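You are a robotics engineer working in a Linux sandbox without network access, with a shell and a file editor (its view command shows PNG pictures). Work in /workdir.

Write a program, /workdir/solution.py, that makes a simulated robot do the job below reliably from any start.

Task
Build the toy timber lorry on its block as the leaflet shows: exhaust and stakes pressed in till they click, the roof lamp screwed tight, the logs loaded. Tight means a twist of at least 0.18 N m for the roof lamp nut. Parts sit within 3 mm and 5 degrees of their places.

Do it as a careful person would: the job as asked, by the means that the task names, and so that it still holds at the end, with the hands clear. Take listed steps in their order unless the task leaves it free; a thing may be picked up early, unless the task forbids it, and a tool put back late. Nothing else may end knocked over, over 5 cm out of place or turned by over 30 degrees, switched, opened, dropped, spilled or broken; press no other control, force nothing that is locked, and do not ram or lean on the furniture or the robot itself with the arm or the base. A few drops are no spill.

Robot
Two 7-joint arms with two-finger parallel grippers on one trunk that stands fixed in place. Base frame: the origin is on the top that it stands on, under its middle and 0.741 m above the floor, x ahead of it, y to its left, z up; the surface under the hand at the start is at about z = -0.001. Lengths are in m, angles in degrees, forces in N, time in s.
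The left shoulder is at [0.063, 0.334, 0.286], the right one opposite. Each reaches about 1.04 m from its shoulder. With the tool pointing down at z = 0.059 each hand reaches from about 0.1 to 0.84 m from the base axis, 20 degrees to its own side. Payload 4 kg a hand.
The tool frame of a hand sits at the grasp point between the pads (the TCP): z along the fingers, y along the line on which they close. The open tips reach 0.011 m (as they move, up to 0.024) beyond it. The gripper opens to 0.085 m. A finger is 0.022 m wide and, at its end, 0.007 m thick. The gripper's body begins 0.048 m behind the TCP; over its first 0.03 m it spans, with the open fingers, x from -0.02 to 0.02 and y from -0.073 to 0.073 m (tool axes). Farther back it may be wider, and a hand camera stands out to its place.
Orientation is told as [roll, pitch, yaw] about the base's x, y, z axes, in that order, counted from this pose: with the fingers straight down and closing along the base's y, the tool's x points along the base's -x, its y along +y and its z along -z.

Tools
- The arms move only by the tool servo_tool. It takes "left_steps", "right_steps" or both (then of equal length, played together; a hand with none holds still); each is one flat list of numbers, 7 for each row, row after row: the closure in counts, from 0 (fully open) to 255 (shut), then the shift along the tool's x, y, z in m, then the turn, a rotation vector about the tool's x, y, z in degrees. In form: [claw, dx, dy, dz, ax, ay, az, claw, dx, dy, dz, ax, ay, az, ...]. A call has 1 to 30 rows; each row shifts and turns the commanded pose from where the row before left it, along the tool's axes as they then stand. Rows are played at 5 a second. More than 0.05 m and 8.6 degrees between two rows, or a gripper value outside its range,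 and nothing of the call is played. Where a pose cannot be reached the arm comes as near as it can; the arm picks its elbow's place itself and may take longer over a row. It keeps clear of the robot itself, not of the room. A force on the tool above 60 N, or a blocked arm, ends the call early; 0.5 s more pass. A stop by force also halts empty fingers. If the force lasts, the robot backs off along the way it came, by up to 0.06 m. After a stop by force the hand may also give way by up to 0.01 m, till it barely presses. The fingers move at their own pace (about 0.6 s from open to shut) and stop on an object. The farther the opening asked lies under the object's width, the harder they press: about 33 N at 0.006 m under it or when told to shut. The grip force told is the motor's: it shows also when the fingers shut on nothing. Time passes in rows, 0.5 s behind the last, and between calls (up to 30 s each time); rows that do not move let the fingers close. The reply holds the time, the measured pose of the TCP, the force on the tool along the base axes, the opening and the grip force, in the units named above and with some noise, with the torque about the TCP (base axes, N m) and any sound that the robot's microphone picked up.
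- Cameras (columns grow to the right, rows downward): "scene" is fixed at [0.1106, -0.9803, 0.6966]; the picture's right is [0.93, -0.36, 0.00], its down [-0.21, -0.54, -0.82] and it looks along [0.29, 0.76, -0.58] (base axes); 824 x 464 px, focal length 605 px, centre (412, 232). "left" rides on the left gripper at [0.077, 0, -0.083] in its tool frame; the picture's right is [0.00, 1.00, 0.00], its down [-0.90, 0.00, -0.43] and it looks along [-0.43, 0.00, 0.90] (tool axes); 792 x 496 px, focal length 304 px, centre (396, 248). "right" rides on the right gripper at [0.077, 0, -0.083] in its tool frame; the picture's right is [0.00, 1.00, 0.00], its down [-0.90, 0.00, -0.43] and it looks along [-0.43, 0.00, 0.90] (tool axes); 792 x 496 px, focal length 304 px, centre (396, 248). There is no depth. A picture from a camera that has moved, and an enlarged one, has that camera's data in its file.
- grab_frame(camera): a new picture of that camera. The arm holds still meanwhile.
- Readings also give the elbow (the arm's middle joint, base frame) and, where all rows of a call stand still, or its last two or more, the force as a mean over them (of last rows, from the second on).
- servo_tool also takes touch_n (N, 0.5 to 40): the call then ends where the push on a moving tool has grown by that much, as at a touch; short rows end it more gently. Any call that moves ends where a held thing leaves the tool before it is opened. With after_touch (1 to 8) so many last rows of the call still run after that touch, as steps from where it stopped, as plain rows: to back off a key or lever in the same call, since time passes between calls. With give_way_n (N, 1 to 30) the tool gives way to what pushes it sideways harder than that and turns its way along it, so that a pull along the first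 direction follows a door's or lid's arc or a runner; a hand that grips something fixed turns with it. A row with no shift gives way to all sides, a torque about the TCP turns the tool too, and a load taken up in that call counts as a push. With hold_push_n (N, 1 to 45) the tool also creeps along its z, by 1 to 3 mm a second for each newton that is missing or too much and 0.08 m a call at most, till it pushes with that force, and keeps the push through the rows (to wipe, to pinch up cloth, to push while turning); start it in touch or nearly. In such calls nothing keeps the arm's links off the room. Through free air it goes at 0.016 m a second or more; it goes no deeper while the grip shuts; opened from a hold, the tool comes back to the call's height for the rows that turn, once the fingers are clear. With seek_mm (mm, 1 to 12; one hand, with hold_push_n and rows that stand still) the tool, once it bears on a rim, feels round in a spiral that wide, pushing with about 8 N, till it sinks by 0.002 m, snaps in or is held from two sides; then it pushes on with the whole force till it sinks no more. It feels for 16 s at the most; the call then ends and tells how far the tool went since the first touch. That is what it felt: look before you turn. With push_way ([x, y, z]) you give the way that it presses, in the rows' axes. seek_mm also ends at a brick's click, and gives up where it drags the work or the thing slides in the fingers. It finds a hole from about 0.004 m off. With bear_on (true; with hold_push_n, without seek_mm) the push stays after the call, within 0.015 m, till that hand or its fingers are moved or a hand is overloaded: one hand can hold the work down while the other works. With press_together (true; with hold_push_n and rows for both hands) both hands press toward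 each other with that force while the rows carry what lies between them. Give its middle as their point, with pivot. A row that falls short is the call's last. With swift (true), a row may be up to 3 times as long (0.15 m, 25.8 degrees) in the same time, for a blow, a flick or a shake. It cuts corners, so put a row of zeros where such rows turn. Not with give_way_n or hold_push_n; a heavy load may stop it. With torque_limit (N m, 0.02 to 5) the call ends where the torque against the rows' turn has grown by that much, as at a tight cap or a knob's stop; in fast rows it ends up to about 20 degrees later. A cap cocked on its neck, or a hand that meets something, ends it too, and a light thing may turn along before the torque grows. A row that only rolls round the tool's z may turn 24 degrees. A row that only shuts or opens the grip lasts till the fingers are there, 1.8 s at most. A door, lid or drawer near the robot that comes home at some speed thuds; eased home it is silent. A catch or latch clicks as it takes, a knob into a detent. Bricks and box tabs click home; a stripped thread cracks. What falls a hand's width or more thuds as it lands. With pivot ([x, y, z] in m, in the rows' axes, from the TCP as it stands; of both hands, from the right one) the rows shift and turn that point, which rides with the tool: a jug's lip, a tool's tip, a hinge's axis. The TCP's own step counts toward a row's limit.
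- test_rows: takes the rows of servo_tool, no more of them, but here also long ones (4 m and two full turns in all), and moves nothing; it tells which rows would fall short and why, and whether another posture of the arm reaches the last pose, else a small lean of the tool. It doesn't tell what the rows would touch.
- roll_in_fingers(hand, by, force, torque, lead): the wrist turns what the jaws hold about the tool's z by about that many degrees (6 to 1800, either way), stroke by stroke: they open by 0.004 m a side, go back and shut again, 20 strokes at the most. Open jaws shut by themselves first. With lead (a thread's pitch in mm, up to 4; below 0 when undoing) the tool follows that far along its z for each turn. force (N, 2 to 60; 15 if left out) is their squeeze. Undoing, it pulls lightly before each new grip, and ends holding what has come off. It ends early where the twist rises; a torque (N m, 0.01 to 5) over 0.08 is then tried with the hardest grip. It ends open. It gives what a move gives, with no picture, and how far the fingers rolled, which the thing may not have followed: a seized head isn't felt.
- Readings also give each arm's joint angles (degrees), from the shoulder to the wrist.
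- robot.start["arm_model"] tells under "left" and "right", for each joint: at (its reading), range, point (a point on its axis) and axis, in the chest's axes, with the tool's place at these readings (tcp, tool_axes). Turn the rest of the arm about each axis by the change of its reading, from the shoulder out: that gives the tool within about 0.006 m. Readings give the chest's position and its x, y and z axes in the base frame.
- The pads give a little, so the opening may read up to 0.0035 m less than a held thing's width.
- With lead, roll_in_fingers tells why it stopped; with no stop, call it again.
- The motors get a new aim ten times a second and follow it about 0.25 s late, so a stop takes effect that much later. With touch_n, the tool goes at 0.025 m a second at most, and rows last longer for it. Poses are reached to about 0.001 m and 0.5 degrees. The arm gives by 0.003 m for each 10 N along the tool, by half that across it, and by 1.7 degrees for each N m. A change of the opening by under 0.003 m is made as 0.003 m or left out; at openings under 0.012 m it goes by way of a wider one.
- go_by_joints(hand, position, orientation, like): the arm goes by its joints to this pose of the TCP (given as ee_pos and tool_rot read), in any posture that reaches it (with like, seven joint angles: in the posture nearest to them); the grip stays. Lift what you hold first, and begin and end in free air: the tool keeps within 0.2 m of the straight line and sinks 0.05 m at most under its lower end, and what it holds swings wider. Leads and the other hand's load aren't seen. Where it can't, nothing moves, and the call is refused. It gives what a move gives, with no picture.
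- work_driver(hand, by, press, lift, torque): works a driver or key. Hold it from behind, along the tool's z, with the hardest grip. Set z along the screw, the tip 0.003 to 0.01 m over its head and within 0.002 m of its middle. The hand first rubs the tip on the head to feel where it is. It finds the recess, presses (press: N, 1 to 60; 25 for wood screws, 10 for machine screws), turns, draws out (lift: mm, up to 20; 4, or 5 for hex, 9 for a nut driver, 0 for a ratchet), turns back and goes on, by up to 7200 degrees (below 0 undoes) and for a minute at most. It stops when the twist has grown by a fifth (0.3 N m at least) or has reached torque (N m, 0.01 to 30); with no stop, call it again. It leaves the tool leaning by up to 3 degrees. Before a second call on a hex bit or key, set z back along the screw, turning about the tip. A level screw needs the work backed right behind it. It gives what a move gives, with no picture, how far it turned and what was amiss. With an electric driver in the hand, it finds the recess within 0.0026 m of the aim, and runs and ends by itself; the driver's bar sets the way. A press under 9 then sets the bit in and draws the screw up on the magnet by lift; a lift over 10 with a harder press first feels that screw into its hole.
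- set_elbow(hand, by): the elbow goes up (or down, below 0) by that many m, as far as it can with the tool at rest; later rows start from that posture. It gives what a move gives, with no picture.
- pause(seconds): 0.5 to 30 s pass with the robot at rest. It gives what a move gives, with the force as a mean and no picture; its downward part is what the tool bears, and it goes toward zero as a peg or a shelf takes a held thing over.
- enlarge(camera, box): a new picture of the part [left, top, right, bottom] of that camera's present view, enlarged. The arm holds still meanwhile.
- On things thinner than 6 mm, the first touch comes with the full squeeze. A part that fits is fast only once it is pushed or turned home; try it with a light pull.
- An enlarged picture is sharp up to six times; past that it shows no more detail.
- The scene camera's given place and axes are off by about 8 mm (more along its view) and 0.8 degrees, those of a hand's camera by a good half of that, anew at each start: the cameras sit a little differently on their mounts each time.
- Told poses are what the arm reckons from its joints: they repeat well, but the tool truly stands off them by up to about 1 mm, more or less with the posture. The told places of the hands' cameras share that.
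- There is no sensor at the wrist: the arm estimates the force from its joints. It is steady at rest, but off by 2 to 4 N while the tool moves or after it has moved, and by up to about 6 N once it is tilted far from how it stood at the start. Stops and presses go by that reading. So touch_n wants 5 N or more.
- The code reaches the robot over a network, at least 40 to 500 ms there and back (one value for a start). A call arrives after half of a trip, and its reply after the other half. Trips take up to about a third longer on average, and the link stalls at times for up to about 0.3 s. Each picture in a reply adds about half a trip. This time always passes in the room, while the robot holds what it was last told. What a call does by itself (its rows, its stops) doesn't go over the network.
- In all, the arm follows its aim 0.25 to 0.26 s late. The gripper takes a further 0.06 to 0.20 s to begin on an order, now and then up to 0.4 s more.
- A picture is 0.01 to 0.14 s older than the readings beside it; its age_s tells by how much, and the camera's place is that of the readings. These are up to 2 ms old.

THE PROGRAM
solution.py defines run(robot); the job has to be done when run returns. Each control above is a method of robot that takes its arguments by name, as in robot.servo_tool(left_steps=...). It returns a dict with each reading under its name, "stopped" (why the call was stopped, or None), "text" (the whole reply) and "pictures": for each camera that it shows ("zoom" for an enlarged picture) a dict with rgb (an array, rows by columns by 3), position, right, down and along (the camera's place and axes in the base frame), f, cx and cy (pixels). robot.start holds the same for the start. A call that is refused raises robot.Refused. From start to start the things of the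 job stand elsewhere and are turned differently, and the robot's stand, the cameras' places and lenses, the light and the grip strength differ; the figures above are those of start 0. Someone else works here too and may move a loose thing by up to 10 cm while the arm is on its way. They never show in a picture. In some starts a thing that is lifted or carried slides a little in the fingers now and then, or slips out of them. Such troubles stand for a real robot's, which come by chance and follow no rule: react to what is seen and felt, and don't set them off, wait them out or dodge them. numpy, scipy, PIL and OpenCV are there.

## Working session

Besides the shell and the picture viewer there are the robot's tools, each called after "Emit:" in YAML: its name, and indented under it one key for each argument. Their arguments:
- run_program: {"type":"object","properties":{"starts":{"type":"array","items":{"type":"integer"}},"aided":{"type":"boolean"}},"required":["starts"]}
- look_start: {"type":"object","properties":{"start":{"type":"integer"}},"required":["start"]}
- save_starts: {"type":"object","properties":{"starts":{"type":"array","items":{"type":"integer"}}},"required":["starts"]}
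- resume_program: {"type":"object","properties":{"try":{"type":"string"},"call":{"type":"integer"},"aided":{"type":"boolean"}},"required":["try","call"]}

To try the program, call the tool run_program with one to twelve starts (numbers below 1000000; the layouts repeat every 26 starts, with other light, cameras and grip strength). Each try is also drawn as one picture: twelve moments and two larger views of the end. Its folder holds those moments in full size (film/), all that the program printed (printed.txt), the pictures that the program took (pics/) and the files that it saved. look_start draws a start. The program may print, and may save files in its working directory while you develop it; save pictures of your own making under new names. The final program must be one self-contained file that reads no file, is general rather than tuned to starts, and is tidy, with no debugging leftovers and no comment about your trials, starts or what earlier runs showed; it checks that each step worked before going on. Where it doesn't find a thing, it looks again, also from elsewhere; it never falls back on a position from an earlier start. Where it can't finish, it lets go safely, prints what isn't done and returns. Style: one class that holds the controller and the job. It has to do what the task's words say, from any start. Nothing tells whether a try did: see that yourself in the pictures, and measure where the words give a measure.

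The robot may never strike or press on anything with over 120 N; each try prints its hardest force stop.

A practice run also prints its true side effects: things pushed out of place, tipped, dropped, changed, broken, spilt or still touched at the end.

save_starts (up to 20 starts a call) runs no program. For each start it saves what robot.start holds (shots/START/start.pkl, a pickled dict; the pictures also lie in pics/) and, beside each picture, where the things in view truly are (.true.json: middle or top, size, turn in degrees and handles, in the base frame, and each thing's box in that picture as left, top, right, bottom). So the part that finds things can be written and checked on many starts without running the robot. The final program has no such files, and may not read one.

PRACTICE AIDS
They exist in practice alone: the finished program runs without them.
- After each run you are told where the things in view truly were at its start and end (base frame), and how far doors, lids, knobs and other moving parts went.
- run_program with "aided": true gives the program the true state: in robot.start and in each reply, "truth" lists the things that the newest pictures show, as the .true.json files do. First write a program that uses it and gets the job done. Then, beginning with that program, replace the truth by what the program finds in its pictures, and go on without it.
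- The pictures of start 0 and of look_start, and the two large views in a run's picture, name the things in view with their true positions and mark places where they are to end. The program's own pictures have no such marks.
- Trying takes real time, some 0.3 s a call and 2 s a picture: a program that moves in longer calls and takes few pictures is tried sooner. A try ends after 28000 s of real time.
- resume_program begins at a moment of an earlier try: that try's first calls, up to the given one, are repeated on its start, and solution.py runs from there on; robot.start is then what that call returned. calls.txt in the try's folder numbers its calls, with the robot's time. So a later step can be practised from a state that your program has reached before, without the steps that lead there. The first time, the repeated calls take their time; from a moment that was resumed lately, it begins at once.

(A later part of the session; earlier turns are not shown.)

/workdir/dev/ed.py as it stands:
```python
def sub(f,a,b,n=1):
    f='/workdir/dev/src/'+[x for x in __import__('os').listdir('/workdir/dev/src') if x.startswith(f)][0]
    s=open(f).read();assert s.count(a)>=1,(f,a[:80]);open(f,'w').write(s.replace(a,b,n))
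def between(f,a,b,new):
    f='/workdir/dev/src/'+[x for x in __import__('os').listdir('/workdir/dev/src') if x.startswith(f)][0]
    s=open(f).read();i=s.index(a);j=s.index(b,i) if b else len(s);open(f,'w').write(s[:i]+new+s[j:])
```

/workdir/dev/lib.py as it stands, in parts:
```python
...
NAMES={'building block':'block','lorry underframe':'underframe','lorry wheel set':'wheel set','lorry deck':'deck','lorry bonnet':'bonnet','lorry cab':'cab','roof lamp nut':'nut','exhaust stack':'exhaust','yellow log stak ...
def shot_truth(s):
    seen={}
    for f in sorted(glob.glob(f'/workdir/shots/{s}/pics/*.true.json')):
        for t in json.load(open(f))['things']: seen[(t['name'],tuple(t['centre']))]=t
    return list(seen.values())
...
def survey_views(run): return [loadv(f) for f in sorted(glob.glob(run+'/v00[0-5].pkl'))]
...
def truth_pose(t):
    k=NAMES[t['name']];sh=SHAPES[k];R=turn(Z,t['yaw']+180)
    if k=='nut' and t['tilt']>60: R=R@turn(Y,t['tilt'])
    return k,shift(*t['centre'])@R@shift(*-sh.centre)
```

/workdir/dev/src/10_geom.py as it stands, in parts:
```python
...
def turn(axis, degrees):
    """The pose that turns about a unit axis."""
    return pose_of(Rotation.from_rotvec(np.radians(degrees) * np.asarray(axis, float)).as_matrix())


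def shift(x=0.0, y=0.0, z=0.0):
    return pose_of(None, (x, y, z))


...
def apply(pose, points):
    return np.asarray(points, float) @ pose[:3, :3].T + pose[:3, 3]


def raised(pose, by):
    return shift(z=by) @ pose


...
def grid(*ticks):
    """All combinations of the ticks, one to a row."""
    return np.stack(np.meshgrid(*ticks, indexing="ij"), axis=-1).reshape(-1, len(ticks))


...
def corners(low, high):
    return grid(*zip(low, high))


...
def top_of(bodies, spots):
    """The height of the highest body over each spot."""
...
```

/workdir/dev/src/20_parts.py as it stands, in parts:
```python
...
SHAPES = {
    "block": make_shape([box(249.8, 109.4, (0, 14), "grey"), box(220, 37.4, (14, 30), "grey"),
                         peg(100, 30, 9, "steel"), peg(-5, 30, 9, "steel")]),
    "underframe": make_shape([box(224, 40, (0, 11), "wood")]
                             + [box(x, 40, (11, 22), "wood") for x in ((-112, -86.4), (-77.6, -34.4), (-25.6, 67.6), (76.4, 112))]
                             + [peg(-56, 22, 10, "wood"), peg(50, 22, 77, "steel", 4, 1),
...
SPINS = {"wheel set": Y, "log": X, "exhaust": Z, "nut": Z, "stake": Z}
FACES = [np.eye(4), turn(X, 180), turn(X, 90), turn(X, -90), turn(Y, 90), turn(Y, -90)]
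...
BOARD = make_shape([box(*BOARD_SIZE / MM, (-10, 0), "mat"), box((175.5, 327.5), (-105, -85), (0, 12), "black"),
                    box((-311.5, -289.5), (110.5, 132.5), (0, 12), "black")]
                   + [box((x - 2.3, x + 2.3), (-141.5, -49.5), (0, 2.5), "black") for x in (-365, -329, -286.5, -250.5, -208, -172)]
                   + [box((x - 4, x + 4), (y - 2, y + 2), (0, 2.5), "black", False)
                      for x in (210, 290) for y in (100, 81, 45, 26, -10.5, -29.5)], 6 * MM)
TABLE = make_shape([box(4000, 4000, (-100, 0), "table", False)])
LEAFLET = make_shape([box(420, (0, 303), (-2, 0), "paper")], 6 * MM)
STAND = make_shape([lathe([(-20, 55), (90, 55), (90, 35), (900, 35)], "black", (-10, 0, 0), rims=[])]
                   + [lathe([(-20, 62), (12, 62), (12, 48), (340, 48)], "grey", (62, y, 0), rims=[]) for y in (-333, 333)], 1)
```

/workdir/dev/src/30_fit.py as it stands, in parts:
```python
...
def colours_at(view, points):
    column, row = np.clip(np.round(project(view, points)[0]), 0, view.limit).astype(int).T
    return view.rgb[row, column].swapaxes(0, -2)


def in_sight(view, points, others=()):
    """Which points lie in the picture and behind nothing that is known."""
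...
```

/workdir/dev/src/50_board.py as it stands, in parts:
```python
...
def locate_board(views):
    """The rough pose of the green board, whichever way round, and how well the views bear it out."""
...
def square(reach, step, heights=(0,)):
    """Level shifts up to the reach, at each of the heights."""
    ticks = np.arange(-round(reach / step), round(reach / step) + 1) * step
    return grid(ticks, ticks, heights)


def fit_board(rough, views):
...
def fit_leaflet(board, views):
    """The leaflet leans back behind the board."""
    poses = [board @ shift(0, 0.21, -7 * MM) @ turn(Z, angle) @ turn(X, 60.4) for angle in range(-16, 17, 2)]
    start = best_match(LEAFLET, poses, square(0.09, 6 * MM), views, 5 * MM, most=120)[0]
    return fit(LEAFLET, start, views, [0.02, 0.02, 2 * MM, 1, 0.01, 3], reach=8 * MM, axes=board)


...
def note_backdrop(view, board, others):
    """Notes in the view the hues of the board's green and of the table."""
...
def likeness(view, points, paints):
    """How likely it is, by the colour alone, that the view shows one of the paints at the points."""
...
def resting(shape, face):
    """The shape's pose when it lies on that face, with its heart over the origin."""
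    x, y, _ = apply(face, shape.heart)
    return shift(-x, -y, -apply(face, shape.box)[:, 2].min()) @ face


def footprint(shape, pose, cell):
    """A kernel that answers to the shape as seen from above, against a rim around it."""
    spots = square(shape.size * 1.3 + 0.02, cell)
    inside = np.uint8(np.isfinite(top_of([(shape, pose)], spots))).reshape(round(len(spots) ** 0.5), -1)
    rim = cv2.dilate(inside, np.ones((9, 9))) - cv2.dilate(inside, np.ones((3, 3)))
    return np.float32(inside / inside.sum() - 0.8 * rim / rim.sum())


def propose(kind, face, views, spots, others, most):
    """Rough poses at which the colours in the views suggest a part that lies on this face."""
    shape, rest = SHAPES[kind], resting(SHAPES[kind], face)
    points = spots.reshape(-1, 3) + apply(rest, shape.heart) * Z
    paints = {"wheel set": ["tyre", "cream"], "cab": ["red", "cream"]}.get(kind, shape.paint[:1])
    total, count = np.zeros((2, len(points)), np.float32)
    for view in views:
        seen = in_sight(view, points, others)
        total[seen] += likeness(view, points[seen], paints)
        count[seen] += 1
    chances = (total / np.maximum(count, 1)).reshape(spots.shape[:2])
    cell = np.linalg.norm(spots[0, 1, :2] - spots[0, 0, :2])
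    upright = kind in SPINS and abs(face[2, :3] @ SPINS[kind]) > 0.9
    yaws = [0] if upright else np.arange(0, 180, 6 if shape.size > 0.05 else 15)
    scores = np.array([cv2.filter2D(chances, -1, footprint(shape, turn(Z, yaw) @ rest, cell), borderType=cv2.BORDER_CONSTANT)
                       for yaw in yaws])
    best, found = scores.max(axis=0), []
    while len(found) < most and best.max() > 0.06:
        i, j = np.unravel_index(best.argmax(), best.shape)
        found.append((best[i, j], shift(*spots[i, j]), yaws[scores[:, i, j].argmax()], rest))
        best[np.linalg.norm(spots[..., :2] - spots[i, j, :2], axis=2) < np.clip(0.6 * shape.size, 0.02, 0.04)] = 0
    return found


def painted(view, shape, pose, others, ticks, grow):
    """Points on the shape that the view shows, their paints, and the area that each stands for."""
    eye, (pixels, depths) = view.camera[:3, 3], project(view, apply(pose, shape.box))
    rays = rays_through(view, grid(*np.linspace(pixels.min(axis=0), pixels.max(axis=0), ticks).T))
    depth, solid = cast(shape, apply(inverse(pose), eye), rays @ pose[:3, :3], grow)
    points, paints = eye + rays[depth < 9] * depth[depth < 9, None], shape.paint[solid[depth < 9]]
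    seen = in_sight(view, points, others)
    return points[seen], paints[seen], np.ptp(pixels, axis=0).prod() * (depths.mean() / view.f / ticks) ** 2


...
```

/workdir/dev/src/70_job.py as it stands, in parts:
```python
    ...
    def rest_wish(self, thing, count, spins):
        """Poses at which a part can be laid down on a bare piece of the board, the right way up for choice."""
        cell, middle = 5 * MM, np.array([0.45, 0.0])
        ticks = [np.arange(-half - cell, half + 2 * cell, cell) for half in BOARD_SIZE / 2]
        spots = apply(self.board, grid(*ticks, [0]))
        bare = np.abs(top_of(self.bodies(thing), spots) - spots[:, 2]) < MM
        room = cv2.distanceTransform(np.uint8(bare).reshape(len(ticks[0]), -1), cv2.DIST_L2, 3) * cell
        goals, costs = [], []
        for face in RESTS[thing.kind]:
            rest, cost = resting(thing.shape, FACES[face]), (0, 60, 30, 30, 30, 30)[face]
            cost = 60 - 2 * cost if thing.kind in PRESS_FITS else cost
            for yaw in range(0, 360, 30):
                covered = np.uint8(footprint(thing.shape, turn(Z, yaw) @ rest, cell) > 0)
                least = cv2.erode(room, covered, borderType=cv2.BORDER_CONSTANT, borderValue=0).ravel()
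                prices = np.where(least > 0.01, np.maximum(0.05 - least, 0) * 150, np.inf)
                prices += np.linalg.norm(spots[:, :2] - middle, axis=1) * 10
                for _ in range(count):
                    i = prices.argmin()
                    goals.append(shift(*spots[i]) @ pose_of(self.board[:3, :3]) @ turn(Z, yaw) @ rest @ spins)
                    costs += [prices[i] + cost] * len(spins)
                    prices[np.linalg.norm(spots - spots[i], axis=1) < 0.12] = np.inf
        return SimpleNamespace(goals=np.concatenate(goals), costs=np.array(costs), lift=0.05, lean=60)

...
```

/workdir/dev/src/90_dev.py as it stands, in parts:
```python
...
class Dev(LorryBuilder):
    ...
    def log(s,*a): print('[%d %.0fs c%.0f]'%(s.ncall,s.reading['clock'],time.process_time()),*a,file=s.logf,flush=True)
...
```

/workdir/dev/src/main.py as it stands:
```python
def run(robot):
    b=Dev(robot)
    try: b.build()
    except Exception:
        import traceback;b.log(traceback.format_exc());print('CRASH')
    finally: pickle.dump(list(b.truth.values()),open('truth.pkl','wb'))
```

View /workdir/dev/m.png

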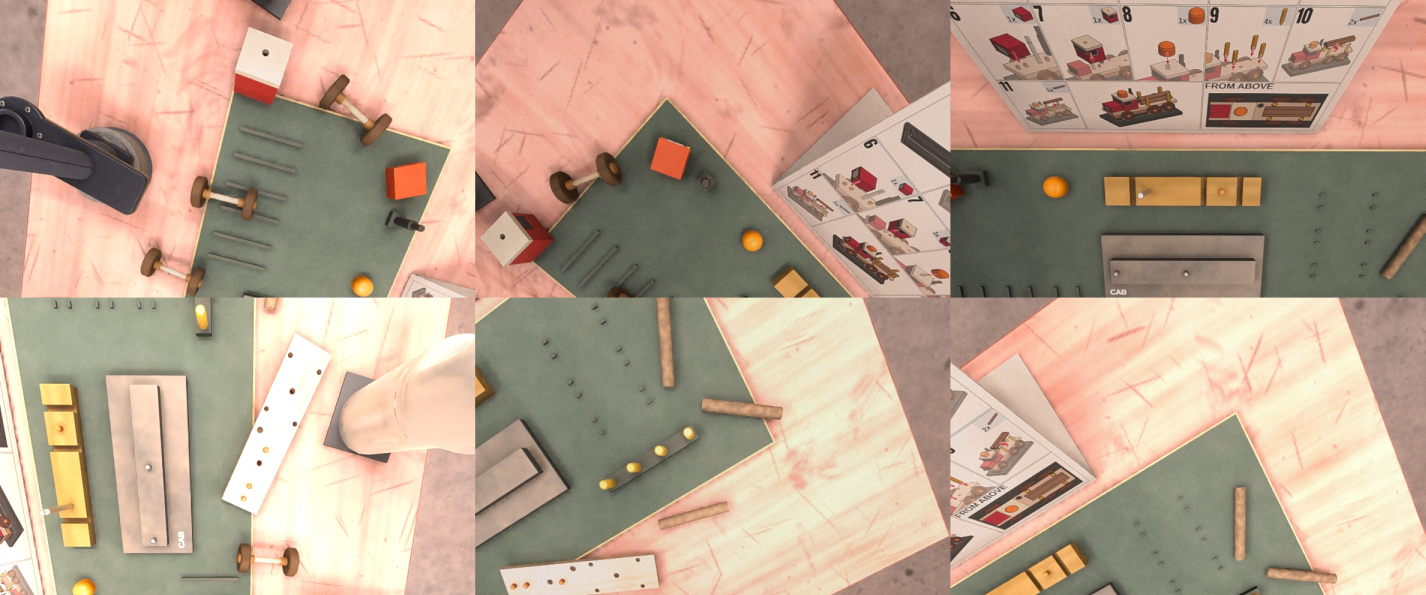

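```bash
cd /workdir/dev; cat > /tmp/p3.py <<'EOF'
from ed import *
between('50','def footprint(','def painted(','''def footprint(shape, pose, cell):
    """The cells that the shape covers as seen from above."""
    spots = square(shape.size * 1.3 + 0.02, cell)
    return np.uint8(np.isfinite(top_of([(shape, pose)], spots))).reshape(round(len(spots) ** 0.5), -1)


def edge_field(image):
    """Two planes that tell the doubled direction of the image's edges, each edge with a strength near 1."""
    gx, gy = (cv2.Sobel(np.float32(image), cv2.CV_32F, dx, 1 - dx, scale=1 / 8).reshape(*image.shape[:2], -1) for dx in (1, 0))
    field = ((gx + 1j * gy) ** 2).sum(axis=2)
    field /= np.abs(field) + 0.04 ** 2
    return np.stack([field.real, field.imag])


def correlate(image, kernel):
    return cv2.filter2D(image, -1, np.float32(kernel), borderType=cv2.BORDER_CONSTANT)


def propose(kind, face, views, spots, others, most):
    """Rough poses at which the colours and edges in the views suggest a part that lies on this face."""
    shape, rest, size = SHAPES[kind], resting(SHAPES[kind], face), spots.shape[:2]
    points = spots.reshape(-1, 3) + apply(rest, shape.heart) * Z
    paints = {"wheel set": ["tyre", "cream"], "cab": ["red", "cream"]}.get(kind, shape.paint[:1])
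    clues, count = np.zeros((3, len(points)), np.float32), np.zeros(len(points), np.float32)
    for view in views:
        seen = in_sight(view, points, others)
        clues[0, seen] += likeness(view, points[seen], paints)
        clues[1:, seen] += edge_field(np.log(colours_at(view, points) + 3).reshape(*size, 3)).reshape(2, -1)[:, seen]
        count[seen] += 1
    chances, *edges = (clues / np.maximum(count, 1)).reshape(3, *size)
    cell = np.linalg.norm(spots[0, 1, :2] - spots[0, 0, :2])
    upright = kind in SPINS and abs(face[2, :3] @ SPINS[kind]) > 0.9
    yaws, scores = [0] if upright else np.arange(0, 180, 4 if shape.size > 0.1 else 6 if shape.size > 0.05 else 15), []
    for yaw in yaws:
        inside = footprint(shape, turn(Z, yaw) @ rest, cell)
        rim, border = cv2.dilate(inside, np.ones((9, 9))) - cv2.dilate(inside, np.ones((3, 3))), edge_field(inside)
        scores.append(np.maximum(correlate(chances, inside / inside.sum() - 0.8 * rim / rim.sum()), 0)
                      + EW * sum(map(correlate, edges, border / np.hypot(*border).sum())))
    scores = np.array(scores)
    best, found = scores.max(axis=0), []
    while len(found) < most and best.max() > 0.1:
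        i, j = np.unravel_index(best.argmax(), best.shape)
        found.append((best[i, j], shift(*spots[i, j]), yaws[scores[:, i, j].argmax()], rest))
        best[np.linalg.norm(spots[..., :2] - spots[i, j, :2], axis=2) < np.clip(0.6 * shape.size, 0.02, 0.04)] = 0
    return found


''')
sub('70','covered = np.uint8(footprint(thing.shape, turn(Z, yaw) @ rest, cell) > 0)','covered = footprint(thing.shape, turn(Z, yaw) @ rest, cell)')
EOF
PYTHONPATH=. python /tmp/p3.py; cat > t31.py <<'EOF'
from lib import *
import lib
def test(run,s):
    V=survey_views(run);TT=[truth_pose(t) for t in shot_truth(s%26) if t['name'] in NAMES]
    B=fit_board(locate_board(V)[0],V).pose;L=fit_leaflet(B,V).pose
    floor=[(TABLE,raised(B,-.01)),(BOARD,B)];others=[(STAND,np.eye(4)),(LEAFLET,L),(BOARD,B)]
    for v in V: note_backdrop(v,B,others)
    c=apply(B,corners([-.62,-.42,0],[.55,.45,0]));xs,ys=[np.arange(c[:,i].min(),c[:,i].max(),.003) for i in(0,1)]
    spots=grid(xs,ys,[0]);spots[:,2]=np.minimum(top_of(floor,spots),B[2,3]);spots=spots.reshape(len(xs),len(ys),3)
    for ew in (0,.5,1):
        lib.EW=ew;o=[];oth=list(others)
        for k in ['block','deck','underframe','bonnet','cab','wheel set','log','nut']:
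            P=propose(k,FACES[0],V,spots,oth,15);r=[]
            for kk,T in TT:
                if kk==k:
                    d=[np.linalg.norm(p[1][:2,3]-apply(T,SHAPES[k].heart)[:2]) for p in P]
                    i=[j for j,x in enumerate(d) if x<np.clip(.25*SHAPES[k].size,.011,.024)+.003]
                    r.append(str(i[0]) if i else 'X');oth.append((SHAPES[k],T))
            o.append(k[:3]+' '+','.join(sorted(r)))
        print(run[-7:],ew,' '.join(o),flush=True)
for r in sys.argv[1:]: test('../runs/'+r,int(r.split('start')[1]))
EOF
(python t31.py 020_start4 020_start1 020_start3 020_start7 020_start8 020_start9 011_start0 > /tmp/a.txt & python t31.py 011_start2 011_start5 011_start6 011_start10 011_start11 011_start4 011_start1 > /tmp/b.txt; wait); cat /tmp/a.txt /tmp/b.txt
```

```text
_start4 0 blo 0 dec X und 0 bon 0 cab 1 whe 0,1,2 log 0,1,2 nut 0
_start4 0.5 blo 0 dec 0 und 0 bon 0 cab 1 whe 0,1,2 log 0,1,2 nut 0
_start4 1 blo 0 dec 0 und 0 bon 0 cab X whe 0,1,2 log 0,1,2 nut 0
_start1 0 blo 0 dec 0 und 0 bon 0 cab 5 whe 0,1,2 log 0,1,2 nut 0
_start1 0.5 blo 0 dec 0 und 0 bon 0 cab 6 whe 0,1,2 log 0,1,2 nut 0
_start1 1 blo 0 dec 0 und 0 bon 0 cab 6 whe 0,1,2 log 0,1,2 nut 0
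_start3 0 blo 0 dec 0 und 0 bon 0 cab 0 whe 0,1,2 log 0,1,2 nut 0
_start3 0.5 blo 0 dec 0 und 0 bon 0 cab 0 whe 0,1,2 log 0,1,2 nut 0
_start3 1 blo 0 dec 0 und 0 bon 0 cab 0 whe 0,1,2 log 0,1,2 nut 0
_start7 0 blo 0 dec 0 und 0 bon 0 cab 0 whe 0,1,2 log 0,1,2 nut 
_start7 0.5 blo 0 dec 0 und 0 bon 0 cab 0 whe 0,1,2 log 0,1,2 nut 
_start7 1 blo 0 dec 0 und 0 bon 0 cab 0 whe 0,1,2 log 0,1,2 nut 
_start8 0 blo 0 dec 0 und 0 bon 0 cab 1 whe 0,1,2 log 0,1,2 nut 0
_start8 0.5 blo 0 dec 0 und 0 bon 0 cab 0 whe 0,1,2 log 0,1,2 nut 0
_start8 1 blo 0 dec 0 und 0 bon 0 cab 0 whe 0,1,2 log 0,1,2 nut 0
_start9 0 blo 0 dec 0 und 0 bon 0 cab 4 whe 0,1,2 log 0,2 nut 0
_start9 0.5 blo 0 dec 0 und 0 bon 0 cab 2 whe 0,1,2 log 0,2 nut 0
_start9 1 blo 0 dec 0 und 0 bon 0 cab 2 whe 0,1,2 log 0,2 nut 0
_start0 0 blo X dec X und X bon X cab X whe X,X,X log 0,X,X nut X
_start0 0.5 blo X dec 6 und X bon X cab X whe X,X,X log 0,X,X nut X
_start0 1 blo X dec 11 und X bon X cab X whe X,X,X log 0,X,X nut X
_start2 0 blo 0 dec 0 und 0 bon 0 cab 2 whe 0,1,2 log 0,1,2 nut 0
_start2 0.5 blo 0 dec 0 und 0 bon 0 cab 0 whe 0,1,2 log 0,1,2 nut 0
_start2 1 blo 0 dec 0 und 0 bon 0 cab 0 whe 0,1,2 log 0,1,2 nut 0
_start5 0 blo 0 dec 0 und 0 bon 0 cab 1 whe 0,1,2 log 0,1,2 nut 0
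_start5 0.5 blo 0 dec 0 und 0 bon 0 cab 4 whe 0,1,2 log 0,1,2 nut 0
_start5 1 blo 0 dec 0 und 0 bon 0 cab 4 whe 0,1,2 log 0,1,2 nut 0
_start6 0 blo 0 dec 0 und 0 bon 0 cab 0 whe 1,2 log 0,1,2 nut 0
_start6 0.5 blo 0 dec 0 und 0 bon 0 cab 0 whe 1,2 log 0,1,2 nut 0
_start6 1 blo 0 dec 0 und 0 bon 0 cab 0 whe 1,2 log 0,1,2 nut 0
start10 0 blo 0 dec 0 und 0 bon 0 cab 1 whe 0,1,2 log 1,2 nut 0
start10 0.5 blo 0 dec 0 und 0 bon 0 cab 0 whe 0,1,2 log 0,1 nut 0
start10 1 blo 0 dec 0 und 0 bon 0 cab 0 whe 0,1,2 log 0,1 nut 0
start11 0 blo 0 dec 0 und 0 bon 0 cab 0 whe 0,2 log 0,1,2 nut 
start11 0.5 blo 0 dec 0 und 0 bon 0 cab 0 whe 1,2 log 0,1,2 nut 
start11 1 blo 0 dec 0 und 0 bon 0 cab 0 whe 1,2 log 0,1,2 nut 
_start4 0 blo 0 dec X und 0 bon 0 cab 1 whe 0,1,2 log 0,X,X nut 0
_start4 0.5 blo 0 dec 0 und 0 bon 0 cab 1 whe 0,1,2 log 0,X,X nut 0
_start4 1 blo 0 dec 0 und 0 bon 0 cab 0 whe 0,1,2 log 0,X,X nut 0Traceback (most recent call last):
  File "/workdir/dev/t31.py", line 21, in <module>
    for r in sys.argv[1:]: test('../runs/'+r,int(r.split('start')[1]))
                           ~~~~^^^^^^^^^^^^^^^^^^^^^^^^^^^^^^^^^^^^^^^
  File "/workdir/dev/t31.py", line 5, in test
    B=fit_board(locate_board(V)[0],V).pose;L=fit_leaflet(B,V).pose
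      ~~~~~~~~~^^^^^^^^^^^^^^^^^^^^^^
  File "<string>", line 644, in fit_board
  File "<string>", line 486, in fit
ValueError: operands could not be broadcast together with shapes (3,) (0,) 
```

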